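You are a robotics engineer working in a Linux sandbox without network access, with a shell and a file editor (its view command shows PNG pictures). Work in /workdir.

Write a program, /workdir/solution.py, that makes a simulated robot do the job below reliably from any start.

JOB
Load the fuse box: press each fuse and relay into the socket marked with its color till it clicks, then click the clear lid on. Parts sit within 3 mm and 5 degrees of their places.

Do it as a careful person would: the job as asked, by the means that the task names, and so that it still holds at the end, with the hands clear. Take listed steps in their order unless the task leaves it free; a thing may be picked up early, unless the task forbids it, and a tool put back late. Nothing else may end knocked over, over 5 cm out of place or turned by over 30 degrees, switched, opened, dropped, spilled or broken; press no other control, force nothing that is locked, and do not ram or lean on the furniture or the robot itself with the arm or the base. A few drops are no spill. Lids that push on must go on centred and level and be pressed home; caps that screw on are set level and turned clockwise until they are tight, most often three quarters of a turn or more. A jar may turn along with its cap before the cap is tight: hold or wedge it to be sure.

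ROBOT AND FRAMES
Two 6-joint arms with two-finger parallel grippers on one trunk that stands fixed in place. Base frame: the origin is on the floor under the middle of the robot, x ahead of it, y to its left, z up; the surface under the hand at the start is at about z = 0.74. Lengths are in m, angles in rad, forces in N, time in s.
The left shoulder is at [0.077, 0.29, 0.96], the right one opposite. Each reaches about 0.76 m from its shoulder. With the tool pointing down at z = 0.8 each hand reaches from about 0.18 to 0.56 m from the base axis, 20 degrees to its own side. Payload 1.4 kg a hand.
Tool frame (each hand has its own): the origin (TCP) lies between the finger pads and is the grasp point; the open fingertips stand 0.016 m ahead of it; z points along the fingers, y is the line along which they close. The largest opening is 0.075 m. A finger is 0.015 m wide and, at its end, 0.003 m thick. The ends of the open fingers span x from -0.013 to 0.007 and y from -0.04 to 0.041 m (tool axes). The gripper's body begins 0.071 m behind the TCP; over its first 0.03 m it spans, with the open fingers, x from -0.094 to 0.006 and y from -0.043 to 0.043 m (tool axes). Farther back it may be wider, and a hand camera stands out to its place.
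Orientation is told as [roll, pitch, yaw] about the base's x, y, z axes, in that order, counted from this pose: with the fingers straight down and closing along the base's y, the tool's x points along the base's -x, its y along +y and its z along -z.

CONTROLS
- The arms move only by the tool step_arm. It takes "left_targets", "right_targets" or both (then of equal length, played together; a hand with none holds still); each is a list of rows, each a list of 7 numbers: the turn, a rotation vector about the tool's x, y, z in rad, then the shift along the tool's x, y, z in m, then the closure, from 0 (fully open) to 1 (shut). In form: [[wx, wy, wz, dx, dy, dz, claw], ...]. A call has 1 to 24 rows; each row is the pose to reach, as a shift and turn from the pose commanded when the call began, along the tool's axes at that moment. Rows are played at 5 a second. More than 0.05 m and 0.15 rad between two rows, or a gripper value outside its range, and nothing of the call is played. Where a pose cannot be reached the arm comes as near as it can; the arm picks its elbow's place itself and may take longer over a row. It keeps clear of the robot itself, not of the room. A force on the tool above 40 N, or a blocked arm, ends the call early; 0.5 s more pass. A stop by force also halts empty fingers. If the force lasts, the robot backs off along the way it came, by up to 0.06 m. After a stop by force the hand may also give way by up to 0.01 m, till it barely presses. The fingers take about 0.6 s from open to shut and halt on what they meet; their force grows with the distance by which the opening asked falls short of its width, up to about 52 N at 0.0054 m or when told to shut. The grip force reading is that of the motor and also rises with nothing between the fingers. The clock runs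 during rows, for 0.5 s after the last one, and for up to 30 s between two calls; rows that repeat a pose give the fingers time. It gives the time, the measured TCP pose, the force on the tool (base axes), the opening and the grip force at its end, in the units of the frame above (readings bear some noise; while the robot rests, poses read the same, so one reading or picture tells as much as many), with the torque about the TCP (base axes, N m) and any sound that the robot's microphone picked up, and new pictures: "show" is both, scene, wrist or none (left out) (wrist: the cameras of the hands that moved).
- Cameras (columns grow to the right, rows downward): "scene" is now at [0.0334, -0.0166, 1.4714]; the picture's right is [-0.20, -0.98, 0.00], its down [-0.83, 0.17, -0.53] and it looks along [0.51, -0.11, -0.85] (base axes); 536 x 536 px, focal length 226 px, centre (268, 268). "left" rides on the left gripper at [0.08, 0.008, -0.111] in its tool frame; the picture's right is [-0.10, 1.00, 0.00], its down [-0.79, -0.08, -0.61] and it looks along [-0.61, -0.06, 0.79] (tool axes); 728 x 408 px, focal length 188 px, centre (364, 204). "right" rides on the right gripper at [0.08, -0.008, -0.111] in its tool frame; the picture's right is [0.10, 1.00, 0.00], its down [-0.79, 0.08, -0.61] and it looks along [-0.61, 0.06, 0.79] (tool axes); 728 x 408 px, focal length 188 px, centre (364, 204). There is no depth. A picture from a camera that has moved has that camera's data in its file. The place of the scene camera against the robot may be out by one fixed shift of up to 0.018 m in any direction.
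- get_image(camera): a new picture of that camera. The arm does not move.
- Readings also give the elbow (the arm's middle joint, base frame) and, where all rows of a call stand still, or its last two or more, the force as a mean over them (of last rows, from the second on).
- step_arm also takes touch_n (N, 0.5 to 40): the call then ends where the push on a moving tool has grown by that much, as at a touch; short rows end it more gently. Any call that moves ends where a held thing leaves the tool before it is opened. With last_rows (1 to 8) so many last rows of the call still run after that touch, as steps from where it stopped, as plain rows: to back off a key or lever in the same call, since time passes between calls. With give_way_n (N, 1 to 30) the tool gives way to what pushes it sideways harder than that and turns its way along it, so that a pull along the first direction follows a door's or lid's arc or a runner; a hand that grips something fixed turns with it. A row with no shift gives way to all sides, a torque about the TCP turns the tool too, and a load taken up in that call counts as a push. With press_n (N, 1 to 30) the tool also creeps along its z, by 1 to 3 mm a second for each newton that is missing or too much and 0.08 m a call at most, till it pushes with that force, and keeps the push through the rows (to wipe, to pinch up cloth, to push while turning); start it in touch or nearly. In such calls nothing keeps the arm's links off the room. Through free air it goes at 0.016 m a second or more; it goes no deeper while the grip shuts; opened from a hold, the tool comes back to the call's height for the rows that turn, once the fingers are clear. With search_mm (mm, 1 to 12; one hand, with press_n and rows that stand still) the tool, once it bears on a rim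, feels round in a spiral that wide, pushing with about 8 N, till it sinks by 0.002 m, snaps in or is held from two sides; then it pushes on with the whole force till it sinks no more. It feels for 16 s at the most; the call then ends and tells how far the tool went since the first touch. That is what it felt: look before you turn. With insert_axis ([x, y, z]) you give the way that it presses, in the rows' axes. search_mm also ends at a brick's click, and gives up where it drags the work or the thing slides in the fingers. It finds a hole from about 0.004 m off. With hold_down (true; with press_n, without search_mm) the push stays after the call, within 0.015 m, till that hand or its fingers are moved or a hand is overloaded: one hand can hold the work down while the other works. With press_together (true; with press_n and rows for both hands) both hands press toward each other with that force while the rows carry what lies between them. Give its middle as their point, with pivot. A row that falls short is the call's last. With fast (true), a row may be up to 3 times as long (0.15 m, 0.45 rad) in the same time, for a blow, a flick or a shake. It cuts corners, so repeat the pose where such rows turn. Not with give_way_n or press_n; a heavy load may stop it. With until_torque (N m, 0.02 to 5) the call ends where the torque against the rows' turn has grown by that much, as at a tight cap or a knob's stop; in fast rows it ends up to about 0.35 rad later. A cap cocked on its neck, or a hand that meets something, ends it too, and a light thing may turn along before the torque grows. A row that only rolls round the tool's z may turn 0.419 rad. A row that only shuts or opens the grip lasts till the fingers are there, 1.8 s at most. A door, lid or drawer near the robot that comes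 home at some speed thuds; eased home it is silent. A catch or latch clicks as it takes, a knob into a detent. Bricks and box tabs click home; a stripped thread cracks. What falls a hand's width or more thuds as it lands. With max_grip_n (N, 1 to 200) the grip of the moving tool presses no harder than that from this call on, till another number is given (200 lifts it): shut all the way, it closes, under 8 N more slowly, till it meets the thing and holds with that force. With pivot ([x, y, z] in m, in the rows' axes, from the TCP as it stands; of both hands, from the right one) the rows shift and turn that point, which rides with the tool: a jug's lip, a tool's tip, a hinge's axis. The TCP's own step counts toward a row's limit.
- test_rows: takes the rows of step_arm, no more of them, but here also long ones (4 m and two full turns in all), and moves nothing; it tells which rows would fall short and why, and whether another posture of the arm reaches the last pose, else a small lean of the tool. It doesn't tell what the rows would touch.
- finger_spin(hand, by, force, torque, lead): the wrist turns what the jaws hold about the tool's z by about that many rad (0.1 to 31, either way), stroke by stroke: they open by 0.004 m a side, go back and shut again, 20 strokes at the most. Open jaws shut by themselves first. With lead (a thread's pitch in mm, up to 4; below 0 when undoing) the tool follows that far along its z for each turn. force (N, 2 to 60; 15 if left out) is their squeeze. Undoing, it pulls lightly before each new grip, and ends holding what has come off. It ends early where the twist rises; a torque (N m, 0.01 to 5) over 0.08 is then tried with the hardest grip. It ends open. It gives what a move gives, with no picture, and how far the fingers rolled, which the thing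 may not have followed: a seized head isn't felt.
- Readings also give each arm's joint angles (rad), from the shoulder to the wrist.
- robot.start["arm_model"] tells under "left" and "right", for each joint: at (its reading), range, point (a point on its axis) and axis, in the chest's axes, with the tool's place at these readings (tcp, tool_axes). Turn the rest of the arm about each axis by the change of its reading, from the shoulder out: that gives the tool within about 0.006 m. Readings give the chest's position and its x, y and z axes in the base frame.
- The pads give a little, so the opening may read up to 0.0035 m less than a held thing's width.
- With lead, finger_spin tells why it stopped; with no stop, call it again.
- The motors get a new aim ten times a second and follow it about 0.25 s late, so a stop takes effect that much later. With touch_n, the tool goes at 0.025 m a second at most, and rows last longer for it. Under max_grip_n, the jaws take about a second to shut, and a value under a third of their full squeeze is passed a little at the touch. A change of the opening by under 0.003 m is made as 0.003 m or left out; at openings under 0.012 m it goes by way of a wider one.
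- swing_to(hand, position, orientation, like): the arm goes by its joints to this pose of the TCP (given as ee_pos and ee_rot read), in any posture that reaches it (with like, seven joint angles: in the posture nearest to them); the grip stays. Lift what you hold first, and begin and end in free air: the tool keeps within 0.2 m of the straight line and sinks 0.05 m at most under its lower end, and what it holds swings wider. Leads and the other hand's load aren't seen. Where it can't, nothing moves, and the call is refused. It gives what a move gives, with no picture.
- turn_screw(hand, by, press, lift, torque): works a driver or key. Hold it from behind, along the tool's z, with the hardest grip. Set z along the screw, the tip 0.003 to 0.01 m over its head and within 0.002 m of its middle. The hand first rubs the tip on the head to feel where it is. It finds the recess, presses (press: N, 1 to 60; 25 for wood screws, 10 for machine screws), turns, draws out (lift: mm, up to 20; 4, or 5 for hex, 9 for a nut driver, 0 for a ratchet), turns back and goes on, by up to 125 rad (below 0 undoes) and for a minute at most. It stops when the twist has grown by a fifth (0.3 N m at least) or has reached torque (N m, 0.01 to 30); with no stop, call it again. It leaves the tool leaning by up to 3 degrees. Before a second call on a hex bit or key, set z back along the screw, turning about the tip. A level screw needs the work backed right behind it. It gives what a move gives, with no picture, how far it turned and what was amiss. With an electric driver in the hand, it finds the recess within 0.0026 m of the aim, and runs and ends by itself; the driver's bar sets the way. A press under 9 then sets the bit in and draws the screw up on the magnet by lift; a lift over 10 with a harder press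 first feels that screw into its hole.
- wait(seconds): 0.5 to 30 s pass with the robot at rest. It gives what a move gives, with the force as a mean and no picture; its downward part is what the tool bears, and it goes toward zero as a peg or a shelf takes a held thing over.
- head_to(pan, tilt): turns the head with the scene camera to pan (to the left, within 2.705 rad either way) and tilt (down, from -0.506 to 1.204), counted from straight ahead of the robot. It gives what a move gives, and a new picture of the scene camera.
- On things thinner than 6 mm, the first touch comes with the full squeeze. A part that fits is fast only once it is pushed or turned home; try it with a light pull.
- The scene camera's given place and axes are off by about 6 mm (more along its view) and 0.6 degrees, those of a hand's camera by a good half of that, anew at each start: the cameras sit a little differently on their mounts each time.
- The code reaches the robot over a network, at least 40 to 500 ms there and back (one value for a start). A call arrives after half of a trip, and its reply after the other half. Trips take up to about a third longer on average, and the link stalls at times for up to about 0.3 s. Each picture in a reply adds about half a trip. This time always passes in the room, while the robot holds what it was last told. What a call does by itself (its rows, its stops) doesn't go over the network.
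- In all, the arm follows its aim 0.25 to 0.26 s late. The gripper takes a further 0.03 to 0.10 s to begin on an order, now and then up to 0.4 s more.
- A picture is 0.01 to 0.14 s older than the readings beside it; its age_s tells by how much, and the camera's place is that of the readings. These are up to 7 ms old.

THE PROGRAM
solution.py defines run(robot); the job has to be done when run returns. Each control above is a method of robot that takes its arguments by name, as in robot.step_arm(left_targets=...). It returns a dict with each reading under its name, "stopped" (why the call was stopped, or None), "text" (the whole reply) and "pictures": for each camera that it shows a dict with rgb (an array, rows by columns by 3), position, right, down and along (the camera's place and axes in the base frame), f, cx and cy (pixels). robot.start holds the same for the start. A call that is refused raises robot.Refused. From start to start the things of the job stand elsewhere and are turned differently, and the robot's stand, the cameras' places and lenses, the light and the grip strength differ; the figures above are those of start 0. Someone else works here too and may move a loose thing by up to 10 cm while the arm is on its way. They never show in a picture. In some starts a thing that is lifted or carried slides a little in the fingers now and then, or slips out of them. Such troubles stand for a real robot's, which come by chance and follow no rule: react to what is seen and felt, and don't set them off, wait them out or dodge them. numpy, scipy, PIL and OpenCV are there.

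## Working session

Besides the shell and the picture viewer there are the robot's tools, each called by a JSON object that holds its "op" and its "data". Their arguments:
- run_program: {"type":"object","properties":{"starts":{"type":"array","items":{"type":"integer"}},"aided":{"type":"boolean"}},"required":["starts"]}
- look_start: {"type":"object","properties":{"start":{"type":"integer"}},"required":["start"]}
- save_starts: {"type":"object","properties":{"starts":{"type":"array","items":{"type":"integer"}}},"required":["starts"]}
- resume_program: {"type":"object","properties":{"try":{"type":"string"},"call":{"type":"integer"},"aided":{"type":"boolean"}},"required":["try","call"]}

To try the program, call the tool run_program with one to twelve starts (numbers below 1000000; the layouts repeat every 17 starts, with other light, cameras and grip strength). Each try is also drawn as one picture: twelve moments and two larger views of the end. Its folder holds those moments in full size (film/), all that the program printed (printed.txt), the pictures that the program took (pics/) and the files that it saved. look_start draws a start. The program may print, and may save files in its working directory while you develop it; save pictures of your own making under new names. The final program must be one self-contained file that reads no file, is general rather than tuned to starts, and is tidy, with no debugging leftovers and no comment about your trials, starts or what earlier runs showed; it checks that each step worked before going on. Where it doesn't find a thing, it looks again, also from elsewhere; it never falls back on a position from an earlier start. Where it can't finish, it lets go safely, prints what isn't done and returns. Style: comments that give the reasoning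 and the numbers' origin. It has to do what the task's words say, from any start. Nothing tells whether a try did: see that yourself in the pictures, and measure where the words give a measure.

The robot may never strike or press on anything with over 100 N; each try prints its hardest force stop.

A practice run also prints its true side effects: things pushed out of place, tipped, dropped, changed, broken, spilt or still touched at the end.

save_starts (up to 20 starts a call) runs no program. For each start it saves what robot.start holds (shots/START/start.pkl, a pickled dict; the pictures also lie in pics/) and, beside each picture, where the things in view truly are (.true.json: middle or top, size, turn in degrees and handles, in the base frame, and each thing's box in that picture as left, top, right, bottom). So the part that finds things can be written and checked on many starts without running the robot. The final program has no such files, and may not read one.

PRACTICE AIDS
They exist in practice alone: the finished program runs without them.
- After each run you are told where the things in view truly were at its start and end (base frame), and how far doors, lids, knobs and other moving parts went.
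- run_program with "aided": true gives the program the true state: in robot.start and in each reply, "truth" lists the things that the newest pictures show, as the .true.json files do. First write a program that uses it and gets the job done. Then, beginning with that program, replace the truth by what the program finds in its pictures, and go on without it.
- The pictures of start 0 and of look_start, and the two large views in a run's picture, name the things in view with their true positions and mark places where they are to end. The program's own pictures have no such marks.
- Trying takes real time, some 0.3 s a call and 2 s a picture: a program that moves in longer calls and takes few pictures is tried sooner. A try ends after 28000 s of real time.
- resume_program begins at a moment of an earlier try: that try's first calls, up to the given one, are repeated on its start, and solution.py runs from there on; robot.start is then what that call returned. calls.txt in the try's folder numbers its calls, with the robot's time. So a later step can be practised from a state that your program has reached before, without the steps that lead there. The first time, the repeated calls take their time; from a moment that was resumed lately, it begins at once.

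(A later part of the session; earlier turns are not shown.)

{"op": "run_program", "data": {"starts": [102,103,104,105,106,107,108,109,110,111,112,113]}}

```text
start 102: the program ran to its end; ended at 1528 s after 726 calls; force stops 0; side effects: none; picture: runs/035_start102/film.png
truly, at the start (base frame, m): yellow maxi fuse middle [0.632, 0.178, 0.744], turned -154.0 degrees; green maxi fuse middle [0.441, 0.18, 0.744], turned 172.0 degrees; orange maxi fuse middle [0.651, -0.052, 0.759], turned 92.0 degrees; red maxi fuse middle [0.402, -0.043, 0.759], turned -167.0 degrees; blue maxi fuse middle [0.38, -0.193, 0.751], turned -164.0 degrees; brown maxi fuse middle [0.515, 0.058, 0.774], turned -90.0 degrees; white maxi fuse middle [0.372, 0.079, 0.757], turned 154.0 degrees; purple maxi fuse middle [0.501, 0.179, 0.744], turned 3.0 degrees; horn relay middle [0.597, 0.21, 0.754], turned 96.0 degrees; fan relay middle [0.617, -0.14, 0.769], turned -25.0 degrees; pump relay middle [0.656, 0.1, 0.769], turned 68.0 degrees; fuse box lid middle [0.516, -0.486, 0.786], turned 109.0 degrees; black fuse panel middle [0.505, -0.18, 0.775], turned -90.0 degrees; fuse box parts board middle [0.545, -0.18, 0.754], turned -90.0 degrees
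truly, at the end (base frame, m): yellow maxi fuse middle [0.487, -0.085, 0.8], turned -90.0 degrees; green maxi fuse middle [0.487, -0.112, 0.8], turned 90.0 degrees; orange maxi fuse middle [0.487, -0.139, 0.8], turned -90.0 degrees; red maxi fuse middle [0.487, -0.166, 0.8], turned -90.0 degrees; blue maxi fuse middle [0.488, -0.193, 0.8], turned 90.0 degrees; brown maxi fuse middle [0.487, -0.22, 0.8], turned -90.0 degrees; white maxi fuse middle [0.487, -0.247, 0.8], turned -90.0 degrees; purple maxi fuse middle [0.487, -0.274, 0.8], turned -90.0 degrees; horn relay middle [0.537, -0.11, 0.803], turned 90.0 degrees; fan relay middle [0.536, -0.18, 0.803], turned -90.0 degrees; pump relay middle [0.536, -0.25, 0.803], turned 90.0 degrees; fuse box lid middle [0.506, -0.18, 0.816], turned -90.0 degrees; black fuse panel middle [0.506, -0.18, 0.775], turned -90.0 degrees; fuse box parts board middle [0.545, -0.18, 0.754], turned -90.0 degrees
All fuses and relays are in, and the lid is on.

start 103: the program ran to its end; ended at 1399 s after 703 calls; force stops 0; side effects: none; picture: runs/035_start103/film.png
truly, at the start (base frame, m): yellow maxi fuse middle [0.515, 0.045, 0.774], turned -90.0 degrees; green maxi fuse middle [0.387, -0.205, 0.752], turned 179.0 degrees; orange maxi fuse middle [0.515, -0.029, 0.774], turned -90.0 degrees; red maxi fuse middle [0.381, -0.087, 0.751], turned 150.0 degrees; blue maxi fuse middle [0.382, -0.143, 0.752], turned 180.0 degrees; brown maxi fuse middle [0.515, 0.008, 0.774], turned -90.0 degrees; white maxi fuse middle [0.366, -0.032, 0.744], turned -168.0 degrees; purple maxi fuse middle [0.673, 0.152, 0.744], turned 96.0 degrees; horn relay middle [0.669, 0.04, 0.769], turned 129.0 degrees; fan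 relay middle [0.627, -0.122, 0.769], turned 121.0 degrees; pump relay middle [0.515, 0.161, 0.754], turned 50.0 degrees; fuse box lid middle [0.581, -0.548, 0.786], turned 117.0 degrees; black fuse panel middle [0.505, -0.23, 0.775], turned -90.0 degrees; fuse box parts board middle [0.545, -0.23, 0.754], turned -90.0 degrees
truly, at the end (base frame, m): yellow maxi fuse middle [0.487, -0.136, 0.8], turned -90.0 degrees; green maxi fuse middle [0.487, -0.163, 0.8], turned -90.0 degrees; orange maxi fuse middle [0.487, -0.19, 0.8], turned -90.0 degrees; red maxi fuse middle [0.488, -0.217, 0.8], turned 90.0 degrees; blue maxi fuse middle [0.487, -0.244, 0.8], turned -90.0 degrees; brown maxi fuse middle [0.487, -0.271, 0.8], turned -90.0 degrees; white maxi fuse middle [0.488, -0.298, 0.8], turned 90.0 degrees; purple maxi fuse middle [0.488, -0.325, 0.8], turned -90.0 degrees; horn relay middle [0.536, -0.16, 0.803], turned -90.0 degrees; fan relay middle [0.536, -0.23, 0.803], turned 90.0 degrees; pump relay middle [0.536, -0.3, 0.803], turned -90.0 degrees; fuse box lid middle [0.505, -0.23, 0.816], turned -90.0 degrees; black fuse panel middle [0.505, -0.23, 0.775], turned -90.0 degrees; fuse box parts board middle [0.545, -0.23, 0.754], turned -90.0 degrees
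the fan relay is not where it was
no clear path for the left arm
no clear path for the left arm
no clear path for the left arm
All fuses and relays are in, and the lid is on.

start 104: the program ran to its end; ended at 1475 s after 760 calls; force stops 0; side effects: none; picture: runs/035_start104/film.png
truly, at the start (base frame, m): yellow maxi fuse middle [0.515, 0.195, 0.774], turned -90.0 degrees; green maxi fuse middle [0.341, 0.139, 0.744], turned -11.0 degrees; orange maxi fuse middle [0.658, -0.079, 0.759], turned -97.0 degrees; red maxi fuse middle [0.365, 0.129, 0.749], turned 179.0 degrees; blue maxi fuse middle [0.394, -0.059, 0.759], turned -168.0 degrees; brown maxi fuse middle [0.515, 0.158, 0.774], turned -90.0 degrees; white maxi fuse middle [0.38, 0.035, 0.752], turned 159.0 degrees; purple maxi fuse middle [0.521, 0.284, 0.744], turned 140.0 degrees; horn relay middle [0.69, 0.226, 0.769], turned -7.0 degrees; fan relay middle [0.602, 0.041, 0.769], turned 23.0 degrees; pump relay middle [0.676, 0.168, 0.769], turned -54.0 degrees; fuse box lid middle [0.519, -0.434, 0.785], turned -114.0 degrees; black fuse panel middle [0.505, -0.08, 0.775], turned -90.0 degrees; fuse box parts board middle [0.545, -0.08, 0.754], turned -90.0 degrees
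truly, at the end (base frame, m): yellow maxi fuse middle [0.488, 0.014, 0.801], turned -90.0 degrees; green maxi fuse middle [0.487, -0.013, 0.8], turned -90.0 degrees; orange maxi fuse middle [0.487, -0.04, 0.8], turned 90.0 degrees; red maxi fuse middle [0.488, -0.067, 0.8], turned -90.0 degrees; blue maxi fuse middle [0.487, -0.094, 0.8], turned -90.0 degrees; brown maxi fuse middle [0.488, -0.121, 0.8], turned 90.0 degrees; white maxi fuse middle [0.487, -0.148, 0.8], turned 90.0 degrees; purple maxi fuse middle [0.487, -0.175, 0.8], turned -90.0 degrees; horn relay middle [0.536, -0.011, 0.803], turned -90.0 degrees; fan relay middle [0.536, -0.08, 0.803], turned 90.0 degrees; pump relay middle [0.536, -0.15, 0.803], turned -90.0 degrees; fuse box lid middle [0.505, -0.08, 0.816], turned -90.0 degrees; black fuse panel middle [0.505, -0.08, 0.775], turned -90.0 degrees
the pump relay is not where it was
the brown fuse is not where it was
All fuses and relays are in, and the lid is on.

start 105: the program ran to its end; ended at 1461 s after 718 calls; force stops 0; side effects: none; picture: runs/035_start105/film.png
truly, at the start (base frame, m): yellow maxi fuse middle [0.558, 0.23, 0.744], turned 72.0 degrees; green maxi fuse middle [0.365, -0.044, 0.744], turned 22.0 degrees; orange maxi fuse middle [0.622, -0.088, 0.759], turned -136.0 degrees; red maxi fuse middle [0.365, 0.061, 0.744], turned 65.0 degrees; blue maxi fuse middle [0.407, -0.097, 0.759], turned -173.0 degrees; brown maxi fuse middle [0.515, 0.108, 0.774], turned -90.0 degrees; white maxi fuse middle [0.376, 0.127, 0.744], turned 31.0 degrees; purple maxi fuse middle [0.515, 0.182, 0.774], turned -90.0 degrees; horn relay middle [0.597, 0.126, 0.776], turned -90.0 degrees; fan relay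 middle [0.659, 0.034, 0.769], turned 94.0 degrees; pump relay middle [0.653, 0.192, 0.769], turned 93.0 degrees; fuse box lid middle [0.502, -0.439, 0.786], turned -26.0 degrees; black fuse panel middle [0.505, -0.13, 0.775], turned -90.0 degrees; fuse box parts board middle [0.545, -0.13, 0.754], turned -90.0 degrees
truly, at the end (base frame, m): yellow maxi fuse middle [0.487, -0.035, 0.801], turned -90.0 degrees; green maxi fuse middle [0.487, -0.062, 0.801], turned 90.0 degrees; orange maxi fuse middle [0.486, -0.089, 0.8], turned -90.0 degrees; red maxi fuse middle [0.486, -0.116, 0.8], turned -90.0 degrees; blue maxi fuse middle [0.487, -0.143, 0.8], turned 90.0 degrees; brown maxi fuse middle [0.487, -0.17, 0.8], turned -90.0 degrees; white maxi fuse middle [0.487, -0.197, 0.8], turned -90.0 degrees; purple maxi fuse middle [0.488, -0.224, 0.8], turned -90.0 degrees; horn relay middle [0.535, -0.06, 0.803], turned -90.0 degrees; fan relay middle [0.536, -0.13, 0.803], turned 90.0 degrees; pump relay middle [0.537, -0.2, 0.803], turned 90.0 degrees; fuse box lid middle [0.505, -0.13, 0.816], turned 90.0 degrees; black fuse panel middle [0.505, -0.13, 0.775], turned -90.0 degrees; fuse box parts board middle [0.545, -0.13, 0.754], turned -90.0 degrees
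All fuses and relays are in, and the lid is on.

start 106: the program ran to its end; ended at 1995 s after 867 calls; force stops 1, the hardest at 40 N; side effects: none; picture: runs/035_start106/film.png
truly, at the start (base frame, m): yellow maxi fuse middle [0.515, 0.095, 0.774], turned -90.0 degrees; green maxi fuse middle [0.405, -0.067, 0.759], turned -151.0 degrees; orange maxi fuse middle [0.627, -0.228, 0.759], turned 64.0 degrees; red maxi fuse middle [0.405, -0.131, 0.759], turned 145.0 degrees; blue maxi fuse middle [0.399, 0.008, 0.759], turned -168.0 degrees; brown maxi fuse middle [0.513, 0.177, 0.744], turned -15.0 degrees; white maxi fuse middle [0.361, 0.065, 0.744], turned -112.0 degrees; purple maxi fuse middle [0.515, 0.132, 0.774], turned -90.0 degrees; horn relay middle [0.753, 0.122, 0.758], turned -5.0 degrees; fan relay middle [0.67, 0.044, 0.769], turned 2.0 degrees; pump relay middle [0.65, 0.085, 0.769], turned -8.0 degrees; fuse box lid middle [0.524, -0.476, 0.786], turned 54.0 degrees; black fuse panel middle [0.505, -0.18, 0.775], turned -90.0 degrees; fuse box parts board middle [0.545, -0.18, 0.754], turned -90.0 degrees; mailer leaflet middle [0.617, 0.71, 0.913], turned -90.0 degrees
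truly, at the end (base frame, m): yellow maxi fuse middle [0.488, -0.085, 0.8], turned -90.0 degrees; green maxi fuse middle [0.488, -0.112, 0.8], turned 90.0 degrees; orange maxi fuse middle [0.488, -0.139, 0.8], turned 90.0 degrees; red maxi fuse middle [0.488, -0.166, 0.8], turned 90.0 degrees; blue maxi fuse middle [0.488, -0.193, 0.8], turned 90.0 degrees; brown maxi fuse middle [0.488, -0.22, 0.8], turned -90.0 degrees; white maxi fuse middle [0.488, -0.247, 0.8], turned 90.0 degrees; purple maxi fuse middle [0.488, -0.274, 0.8], turned 90.0 degrees; horn relay middle [0.537, -0.11, 0.803], turned -90.0 degrees; fan relay middle [0.537, -0.18, 0.803], turned -90.0 degrees; pump relay middle [0.537, -0.25, 0.803], turned 90.0 degrees; fuse box lid middle [0.506, -0.18, 0.816], turned 90.0 degrees; black fuse panel middle [0.506, -0.18, 0.775], turned -90.0 degrees; fuse box parts board middle [0.545, -0.18, 0.754], turned -90.0 degrees
the pump relay is not where it was
the left fingers came down on something beside the pump relay
no clear path for the right arm
the left fingers did not shut on the horn relay
All fuses and relays are in, and the lid is on.

start 107: the program ran to its end; ended at 1522 s after 691 calls; force stops 0; side effects: none; picture: runs/035_start107/film.png
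truly, at the start (base frame, m): yellow maxi fuse middle [0.639, 0.176, 0.744], turned -6.0 degrees; green maxi fuse middle [0.412, -0.12, 0.761], turned 180.0 degrees; orange maxi fuse middle [0.679, -0.268, 0.759], turned -79.0 degrees; red maxi fuse middle [0.411, 0.186, 0.744], turned 110.0 degrees; blue maxi fuse middle [0.405, -0.065, 0.759], turned 99.0 degrees; brown maxi fuse middle [0.515, 0.058, 0.774], turned -90.0 degrees; white maxi fuse middle [0.364, -0.032, 0.744], turned 81.0 degrees; purple maxi fuse middle [0.515, 0.132, 0.774], turned -90.0 degrees; horn relay middle [0.743, 0.078, 0.758], turned 9.0 degrees; fan relay middle [0.639, -0.05, 0.769], turned 6.0 degrees; pump relay middle [0.548, 0.199, 0.754], turned 66.0 degrees; fuse box lid middle [0.5, -0.526, 0.785], turned 114.0 degrees; black fuse panel middle [0.505, -0.18, 0.775], turned -90.0 degrees; fuse box parts board middle [0.545, -0.18, 0.754], turned -90.0 degrees
truly, at the end (base frame, m): yellow maxi fuse middle [0.488, -0.085, 0.8], turned -90.0 degrees; green maxi fuse middle [0.488, -0.112, 0.801], turned -90.0 degrees; orange maxi fuse middle [0.488, -0.139, 0.8], turned 90.0 degrees; red maxi fuse middle [0.488, -0.166, 0.801], turned -90.0 degrees; blue maxi fuse middle [0.488, -0.193, 0.8], turned 90.0 degrees; brown maxi fuse middle [0.488, -0.22, 0.8], turned -90.0 degrees; white maxi fuse middle [0.488, -0.247, 0.8], turned -90.0 degrees; purple maxi fuse middle [0.488, -0.274, 0.8], turned 90.0 degrees; horn relay middle [0.536, -0.11, 0.803], turned 90.0 degrees; fan relay middle [0.537, -0.18, 0.803], turned 90.0 degrees; pump relay middle [0.537, -0.25, 0.803], turned 90.0 degrees; fuse box lid middle [0.506, -0.18, 0.816], turned -90.0 degrees; black fuse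 panel middle [0.506, -0.18, 0.775], turned -90.0 degrees; fuse box parts board middle [0.545, -0.18, 0.754], turned -90.0 degrees
All fuses and relays are in, and the lid is on.

start 108: the program ran to its end; ended at 1584 s after 797 calls; force stops 0; side effects: none; picture: runs/035_start108/film.png
truly, at the start (base frame, m): yellow maxi fuse middle [0.515, 0.095, 0.774], turned -90.0 degrees; green maxi fuse middle [0.375, -0.035, 0.744], turned 93.0 degrees; orange maxi fuse middle [0.655, -0.223, 0.759], turned 40.0 degrees; red maxi fuse middle [0.478, 0.189, 0.744], turned 126.0 degrees; blue maxi fuse middle [0.378, -0.005, 0.745], turned 104.0 degrees; brown maxi fuse middle [0.651, 0.181, 0.744], turned 67.0 degrees; white maxi fuse middle [0.366, -0.147, 0.744], turned -9.0 degrees; purple maxi fuse middle [0.529, 0.179, 0.744], turned -31.0 degrees; horn relay middle [0.617, 0.218, 0.754], turned 75.0 degrees; fan relay middle [0.621, -0.144, 0.769], turned 179.0 degrees; pump relay middle [0.656, 0.094, 0.769], turned -149.0 degrees; fuse box lid middle [0.53, -0.5, 0.786], turned 158.0 degrees; black fuse panel middle [0.505, -0.18, 0.775], turned -90.0 degrees; fuse box parts board middle [0.545, -0.18, 0.754], turned -90.0 degrees; mailer leaflet middle [0.617, 0.71, 0.913], turned -90.0 degrees
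truly, at the end (base frame, m): yellow maxi fuse middle [0.488, -0.085, 0.8], turned -90.0 degrees; green maxi fuse middle [0.487, -0.112, 0.8], turned 90.0 degrees; orange maxi fuse middle [0.487, -0.139, 0.8], turned -90.0 degrees; red maxi fuse middle [0.487, -0.166, 0.8], turned -90.0 degrees; blue maxi fuse middle [0.487, -0.193, 0.8], turned -90.0 degrees; brown maxi fuse middle [0.487, -0.22, 0.8], turned 90.0 degrees; white maxi fuse middle [0.487, -0.247, 0.8], turned -90.0 degrees; purple maxi fuse middle [0.487, -0.274, 0.8], turned -90.0 degrees; horn relay middle [0.536, -0.11, 0.803], turned 90.0 degrees; fan relay middle [0.536, -0.18, 0.803], turned -90.0 degrees; pump relay middle [0.536, -0.25, 0.803], turned 90.0 degrees; fuse box lid middle [0.505, -0.18, 0.816], turned -90.0 degrees; black fuse panel middle [0.505, -0.18, 0.775], turned -90.0 degrees; fuse box parts board middle [0.545, -0.18, 0.754], turned -90.0 degrees
no clear path for the right arm
the white fuse is not where it was
the right fingers did not shut on the blue fuse
no clear path for the right arm
All fuses and relays are in, and the lid is on.

start 109: the program ran to its end; ended at 1414 s after 712 calls; force stops 0; side effects: none; picture: runs/035_start109/film.png
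truly, at the start (base frame, m): yellow maxi fuse middle [0.515, 0.095, 0.774], turned -90.0 degrees; green maxi fuse middle [0.398, -0.091, 0.759], turned -169.0 degrees; orange maxi fuse middle [0.622, -0.118, 0.759], turned 7.0 degrees; red maxi fuse middle [0.374, -0.06, 0.744], turned 93.0 degrees; blue maxi fuse middle [0.363, -0.026, 0.744], turned -166.0 degrees; brown maxi fuse middle [0.515, 0.058, 0.774], turned -90.0 degrees; white maxi fuse middle [0.372, 0.057, 0.744], turned 121.0 degrees; purple maxi fuse middle [0.608, 0.18, 0.744], turned 134.0 degrees; horn relay middle [0.677, 0.138, 0.769], turned -86.0 degrees; fan relay middle [0.649, -0.237, 0.769], turned -135.0 degrees; pump relay middle [0.663, 0.073, 0.769], turned 153.0 degrees; fuse box lid middle [0.542, -0.507, 0.786], turned -95.0 degrees; black fuse panel middle [0.505, -0.18, 0.775], turned -90.0 degrees; fuse box parts board middle [0.545, -0.18, 0.754], turned -90.0 degrees; mailer leaflet middle [0.617, 0.71, 0.913], turned -90.0 degrees
truly, at the end (base frame, m): yellow maxi fuse middle [0.487, -0.085, 0.8], turned -90.0 degrees; green maxi fuse middle [0.488, -0.112, 0.8], turned 90.0 degrees; orange maxi fuse middle [0.487, -0.139, 0.8], turned 90.0 degrees; red maxi fuse middle [0.487, -0.166, 0.8], turned -90.0 degrees; blue maxi fuse middle [0.488, -0.193, 0.8], turned 90.0 degrees; brown maxi fuse middle [0.487, -0.22, 0.8], turned -90.0 degrees; white maxi fuse middle [0.487, -0.247, 0.8], turned 90.0 degrees; purple maxi fuse middle [0.487, -0.274, 0.8], turned 90.0 degrees; horn relay middle [0.537, -0.11, 0.803], turned 90.0 degrees; fan relay middle [0.536, -0.18, 0.803], turned -90.0 degrees; pump relay middle [0.537, -0.25, 0.803], turned 90.0 degrees; fuse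 box lid middle [0.505, -0.18, 0.816], turned 90.0 degrees; black fuse panel middle [0.505, -0.18, 0.775], turned -90.0 degrees; fuse box parts board middle [0.545, -0.18, 0.754], turned -90.0 degrees
All fuses and relays are in, and the lid is on.

start 110: the program ran to its end; ended at 1602 s after 737 calls; force stops 0; side effects: none; picture: runs/035_start110/film.png
truly, at the start (base frame, m): yellow maxi fuse middle [0.662, 0.109, 0.759], turned 104.0 degrees; green maxi fuse middle [0.368, -0.04, 0.744], turned 119.0 degrees; orange maxi fuse middle [0.65, -0.094, 0.759], turned -98.0 degrees; red maxi fuse middle [0.445, 0.132, 0.774], turned -90.0 degrees; blue maxi fuse middle [0.404, -0.04, 0.759], turned -163.0 degrees; brown maxi fuse middle [0.674, 0.069, 0.759], turned -116.0 degrees; white maxi fuse middle [0.417, 0.177, 0.744], turned -15.0 degrees; purple maxi fuse middle [0.488, 0.184, 0.744], turned 59.0 degrees; horn relay middle [0.545, 0.203, 0.754], turned 104.0 degrees; fan relay middle [0.655, -0.283, 0.769], turned 119.0 degrees; pump relay middle [0.58, 0.207, 0.758], turned -163.0 degrees; fuse box lid middle [0.485, -0.51, 0.78], turned 155.0 degrees; black fuse panel middle [0.505, -0.18, 0.775], turned -90.0 degrees; fuse box parts board middle [0.545, -0.18, 0.754], turned -90.0 degrees; mailer leaflet middle [0.617, 0.71, 0.913], turned -90.0 degrees
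truly, at the end (base frame, m): yellow maxi fuse middle [0.487, -0.086, 0.8], turned 90.0 degrees; green maxi fuse middle [0.488, -0.113, 0.8], turned 90.0 degrees; orange maxi fuse middle [0.488, -0.14, 0.8], turned 90.0 degrees; red maxi fuse middle [0.487, -0.167, 0.8], turned -90.0 degrees; blue maxi fuse middle [0.487, -0.194, 0.8], turned -90.0 degrees; brown maxi fuse middle [0.487, -0.221, 0.8], turned -90.0 degrees; white maxi fuse middle [0.488, -0.248, 0.8], turned 90.0 degrees; purple maxi fuse middle [0.487, -0.275, 0.8], turned 90.0 degrees; horn relay middle [0.537, -0.11, 0.803], turned -90.0 degrees; fan relay middle [0.537, -0.18, 0.803], turned -90.0 degrees; pump relay middle [0.537, -0.25, 0.803], turned -90.0 degrees; fuse box lid middle [0.506, -0.18, 0.816], turned -90.0 degrees; black fuse panel middle [0.506, -0.18, 0.775], turned -90.0 degrees; fuse box parts board middle [0.545, -0.18, 0.754], turned -90.0 degrees
the pump relay cannot be handed over as it is held
the fan relay is not where it was
All fuses and relays are in, and the lid is on.

start 111: the program ran to its end; ended at 1721 s after 763 calls; force stops 0; side effects: none; picture: runs/035_start111/film.png
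truly, at the start (base frame, m): yellow maxi fuse middle [0.515, 0.195, 0.774], turned -90.0 degrees; green maxi fuse middle [0.369, -0.026, 0.744], turned -110.0 degrees; orange maxi fuse middle [0.627, 0.045, 0.759], turned -49.0 degrees; red maxi fuse middle [0.359, 0.113, 0.744], turned -7.0 degrees; blue maxi fuse middle [0.376, 0.171, 0.744], turned -58.0 degrees; brown maxi fuse middle [0.651, 0.207, 0.759], turned 9.0 degrees; white maxi fuse middle [0.397, 0.064, 0.759], turned -165.0 degrees; purple maxi fuse middle [0.612, 0.278, 0.744], turned 8.0 degrees; horn relay middle [0.647, 0.151, 0.769], turned -100.0 degrees; fan relay middle [0.597, 0.12, 0.776], turned -90.0 degrees; pump relay middle [0.523, 0.31, 0.754], turned 82.0 degrees; fuse box lid middle [0.497, -0.365, 0.786], turned 79.0 degrees; black fuse panel middle [0.505, -0.08, 0.775], turned -90.0 degrees; fuse box parts board middle [0.545, -0.08, 0.754], turned -90.0 degrees
truly, at the end (base frame, m): yellow maxi fuse middle [0.487, 0.015, 0.8], turned -90.0 degrees; green maxi fuse middle [0.487, -0.012, 0.8], turned 90.0 degrees; orange maxi fuse middle [0.488, -0.039, 0.8], turned -90.0 degrees; red maxi fuse middle [0.487, -0.066, 0.8], turned -90.0 degrees; blue maxi fuse middle [0.487, -0.093, 0.8], turned -90.0 degrees; brown maxi fuse middle [0.487, -0.12, 0.8], turned 90.0 degrees; white maxi fuse middle [0.488, -0.147, 0.8], turned -90.0 degrees; purple maxi fuse middle [0.488, -0.174, 0.8], turned -90.0 degrees; horn relay middle [0.537, -0.01, 0.803], turned -90.0 degrees; fan relay middle [0.537, -0.08, 0.803], turned 90.0 degrees; pump relay middle [0.537, -0.15, 0.803], turned -90.0 degrees; fuse box lid middle [0.506, -0.08, 0.816], turned 90.0 degrees; black fuse panel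 middle [0.506, -0.08, 0.775], turned -90.0 degrees
the white fuse slipped out of the left hand
no clear path for the right arm
the horn relay is not where it was
All fuses and relays are in, and the lid is on.

start 112: the program ran to its end; ended at 1812 s after 831 calls; force stops 0; side effects: none; picture: runs/035_start112/film.png
truly, at the start (base frame, m): yellow maxi fuse middle [0.545, 0.23, 0.744], turned -55.0 degrees; green maxi fuse middle [0.378, -0.008, 0.744], turned 81.0 degrees; orange maxi fuse middle [0.671, 0.053, 0.759], turned -178.0 degrees; red maxi fuse middle [0.366, 0.026, 0.744], turned 178.0 degrees; blue maxi fuse middle [0.367, 0.122, 0.744], turned -102.0 degrees; brown maxi fuse middle [0.648, 0.155, 0.759], turned -176.0 degrees; white maxi fuse middle [0.403, -0.048, 0.759], turned -168.0 degrees; purple maxi fuse middle [0.515, 0.182, 0.774], turned -90.0 degrees; horn relay middle [0.685, 0.158, 0.769], turned -14.0 degrees; fan relay middle [0.617, -0.062, 0.769], turned 70.0 degrees; pump relay middle [0.633, 0.249, 0.754], turned 86.0 degrees; fuse box lid middle [0.509, -0.439, 0.786], turned -90.0 degrees; black fuse panel middle [0.505, -0.13, 0.775], turned -90.0 degrees; fuse box parts board middle [0.545, -0.13, 0.754], turned -90.0 degrees
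truly, at the end (base frame, m): yellow maxi fuse middle [0.487, -0.035, 0.8], turned -90.0 degrees; green maxi fuse middle [0.488, -0.062, 0.8], turned -90.0 degrees; orange maxi fuse middle [0.487, -0.089, 0.8], turned -90.0 degrees; red maxi fuse middle [0.487, -0.116, 0.801], turned 90.0 degrees; blue maxi fuse middle [0.487, -0.143, 0.8], turned -90.0 degrees; brown maxi fuse middle [0.487, -0.17, 0.8], turned 90.0 degrees; white maxi fuse middle [0.487, -0.197, 0.8], turned 90.0 degrees; purple maxi fuse middle [0.487, -0.224, 0.8], turned -90.0 degrees; horn relay middle [0.537, -0.059, 0.803], turned -90.0 degrees; fan relay middle [0.536, -0.129, 0.803], turned -90.0 degrees; pump relay middle [0.536, -0.2, 0.803], turned -90.0 degrees; fuse box lid middle [0.505, -0.13, 0.816], turned 90.0 degrees; black fuse panel middle [0.505, -0.13, 0.775], turned -90.0 degrees; fuse box parts board middle [0.545, -0.13, 0.754], turned -90.0 degrees
the purple fuse is not where it was
no clear path for the right arm
the left fingers came down on something beside the horn relay
All fuses and relays are in, and the lid is on.

start 113: the program ran to its end; ended at 1420 s after 707 calls; force stops 0; side effects: none; picture: runs/035_start113/film.png
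truly, at the start (base frame, m): yellow maxi fuse middle [0.515, 0.145, 0.774], turned -90.0 degrees; green maxi fuse middle [0.346, 0.077, 0.744], turned 101.0 degrees; orange maxi fuse middle [0.597, -0.084, 0.761], turned 14.0 degrees; red maxi fuse middle [0.401, -0.084, 0.759], turned -157.0 degrees; blue maxi fuse middle [0.395, 0.083, 0.759], turned 170.0 degrees; brown maxi fuse middle [0.663, 0.125, 0.759], turned -91.0 degrees; white maxi fuse middle [0.379, 0.02, 0.744], turned -64.0 degrees; purple maxi fuse middle [0.533, 0.226, 0.744], turned -110.0 degrees; horn relay middle [0.597, 0.126, 0.776], turned -90.0 degrees; fan relay middle [0.649, -0.043, 0.769], turned -124.0 degrees; pump relay middle [0.667, 0.191, 0.769], turned -40.0 degrees; fuse box lid middle [0.522, -0.447, 0.786], turned -125.0 degrees; black fuse panel middle [0.505, -0.13, 0.775], turned -90.0 degrees; fuse box parts board middle [0.545, -0.13, 0.754], turned -90.0 degrees
truly, at the end (base frame, m): yellow maxi fuse middle [0.488, -0.035, 0.8], turned -90.0 degrees; green maxi fuse middle [0.488, -0.062, 0.8], turned -90.0 degrees; orange maxi fuse middle [0.488, -0.089, 0.8], turned 90.0 degrees; red maxi fuse middle [0.488, -0.116, 0.8], turned -90.0 degrees; blue maxi fuse middle [0.487, -0.143, 0.8], turned 90.0 degrees; brown maxi fuse middle [0.488, -0.17, 0.8], turned 90.0 degrees; white maxi fuse middle [0.488, -0.197, 0.8], turned 90.0 degrees; purple maxi fuse middle [0.487, -0.224, 0.8], turned -90.0 degrees; horn relay middle [0.536, -0.06, 0.803], turned 90.0 degrees; fan relay middle [0.537, -0.13, 0.803], turned -90.0 degrees; pump relay middle [0.536, -0.2, 0.803], turned 90.0 degrees; fuse box lid middle [0.506, -0.13, 0.816], turned -90.0 degrees; black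 fuse panel middle [0.506, -0.13, 0.775], turned -90.0 degrees; fuse box parts board middle [0.545, -0.13, 0.754], turned -90.0 degrees
the brown fuse is not where it was
All fuses and relays are in, and the lid is on.
```

View /workdir/runs/035_start106/film.png

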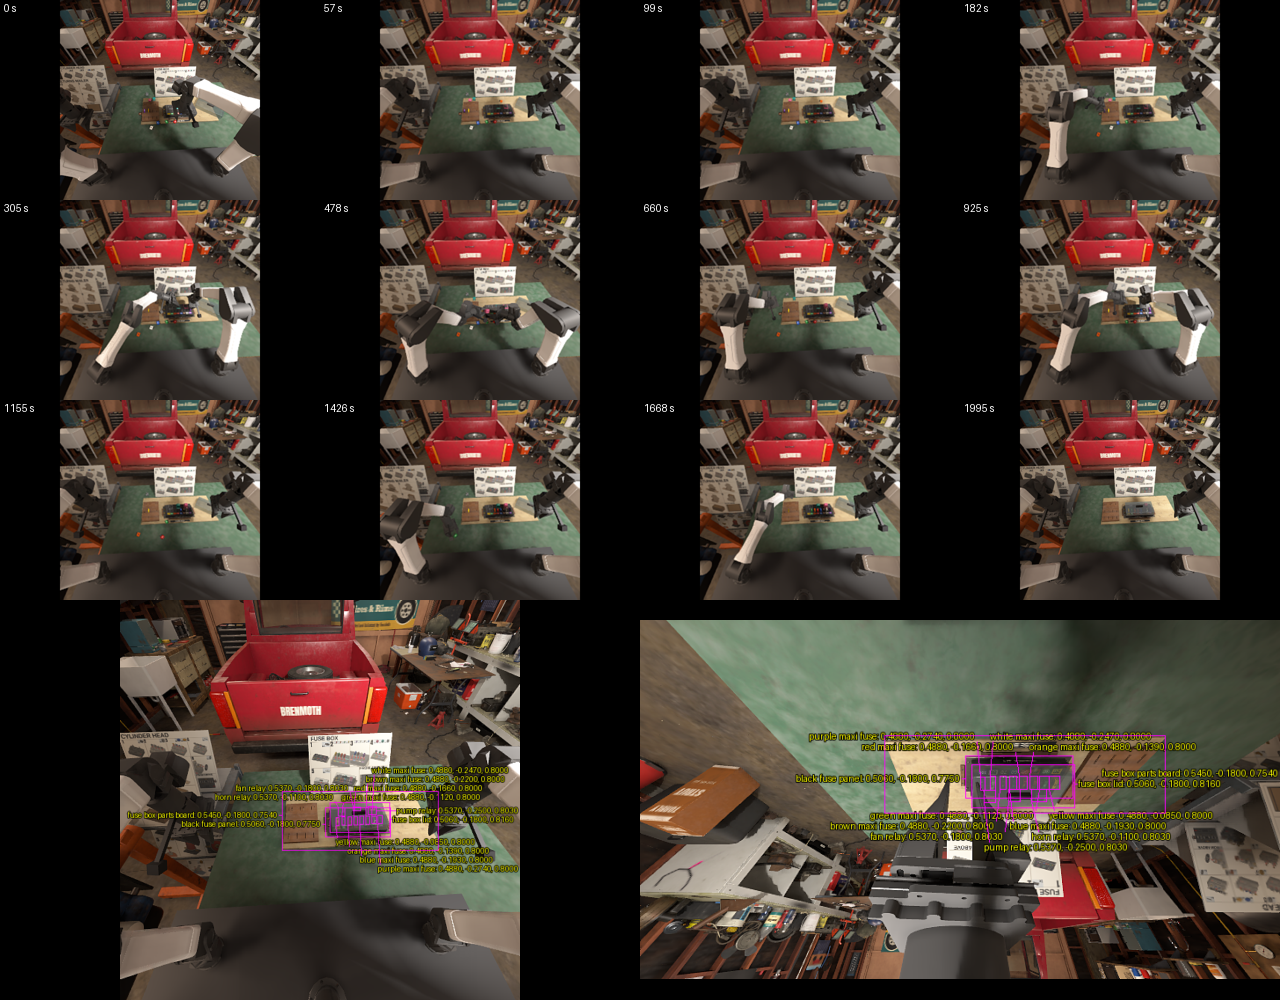

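```bash
cd /workdir && cp solution.py solution_035.py && ls runs/035_start106 && grep -n -i "stop\|force" runs/035_start106/calls.txt | head -20; cat runs/035_start106/printed.txt; head -5 runs/035_start106/calls.txt; cat t/pc.py
```

```text
calls.txt
film
film.png
pics
printed.txt
solution.py
the pump relay is not where it was
the left fingers came down on something beside the pump relay
no clear path for the right arm
the left fingers did not shut on the horn relay
All fuses and relays are in, and the lid is on.
1 1.0 s swing_to
2 3.3 s step_arm
3 4.4 s swing_to
4 6.8 s step_arm
5 7.1 s get_image
# pictures of a run by call number: run, calls (a-b ranges), crop round the middle
import sys;sys.path.insert(0,'/workdir')
from dev import *
d=glob.glob('runs/'+sys.argv[1])[0];calls=[l.split() for l in open(d+'/calls.txt')];g=[(int(c[0]),c[1]) for c in calls if 'get_image' in c]
fs=[f for f in sorted(glob.glob(d+'/pics/*.png'),key=lambda f:int(os.path.basename(f).split('_')[0])) if not os.path.basename(f).startswith('000_')]
ims=[]
for a in sys.argv[2:]:
    lo,hi=map(int,(a+'-'+a).split('-')[:2])
    for (n,t),f in zip(g,fs):
        if lo<=n<=hi:
            im=cv2.imread(f)[::-1,::-1,::-1];own=True
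            im=cv2.resize(im[90:390,204:524],(360,338),interpolation=cv2.INTER_CUBIC);im=(255*(im/255.)**.75).astype(np.uint8)
            cv2.putText(im,'%d %s %s'%(n,t,f.split('_')[-1][0]),(2,14),0,.5,(255,255,0),1);ims.append(im)
sheet(ims,4)
```

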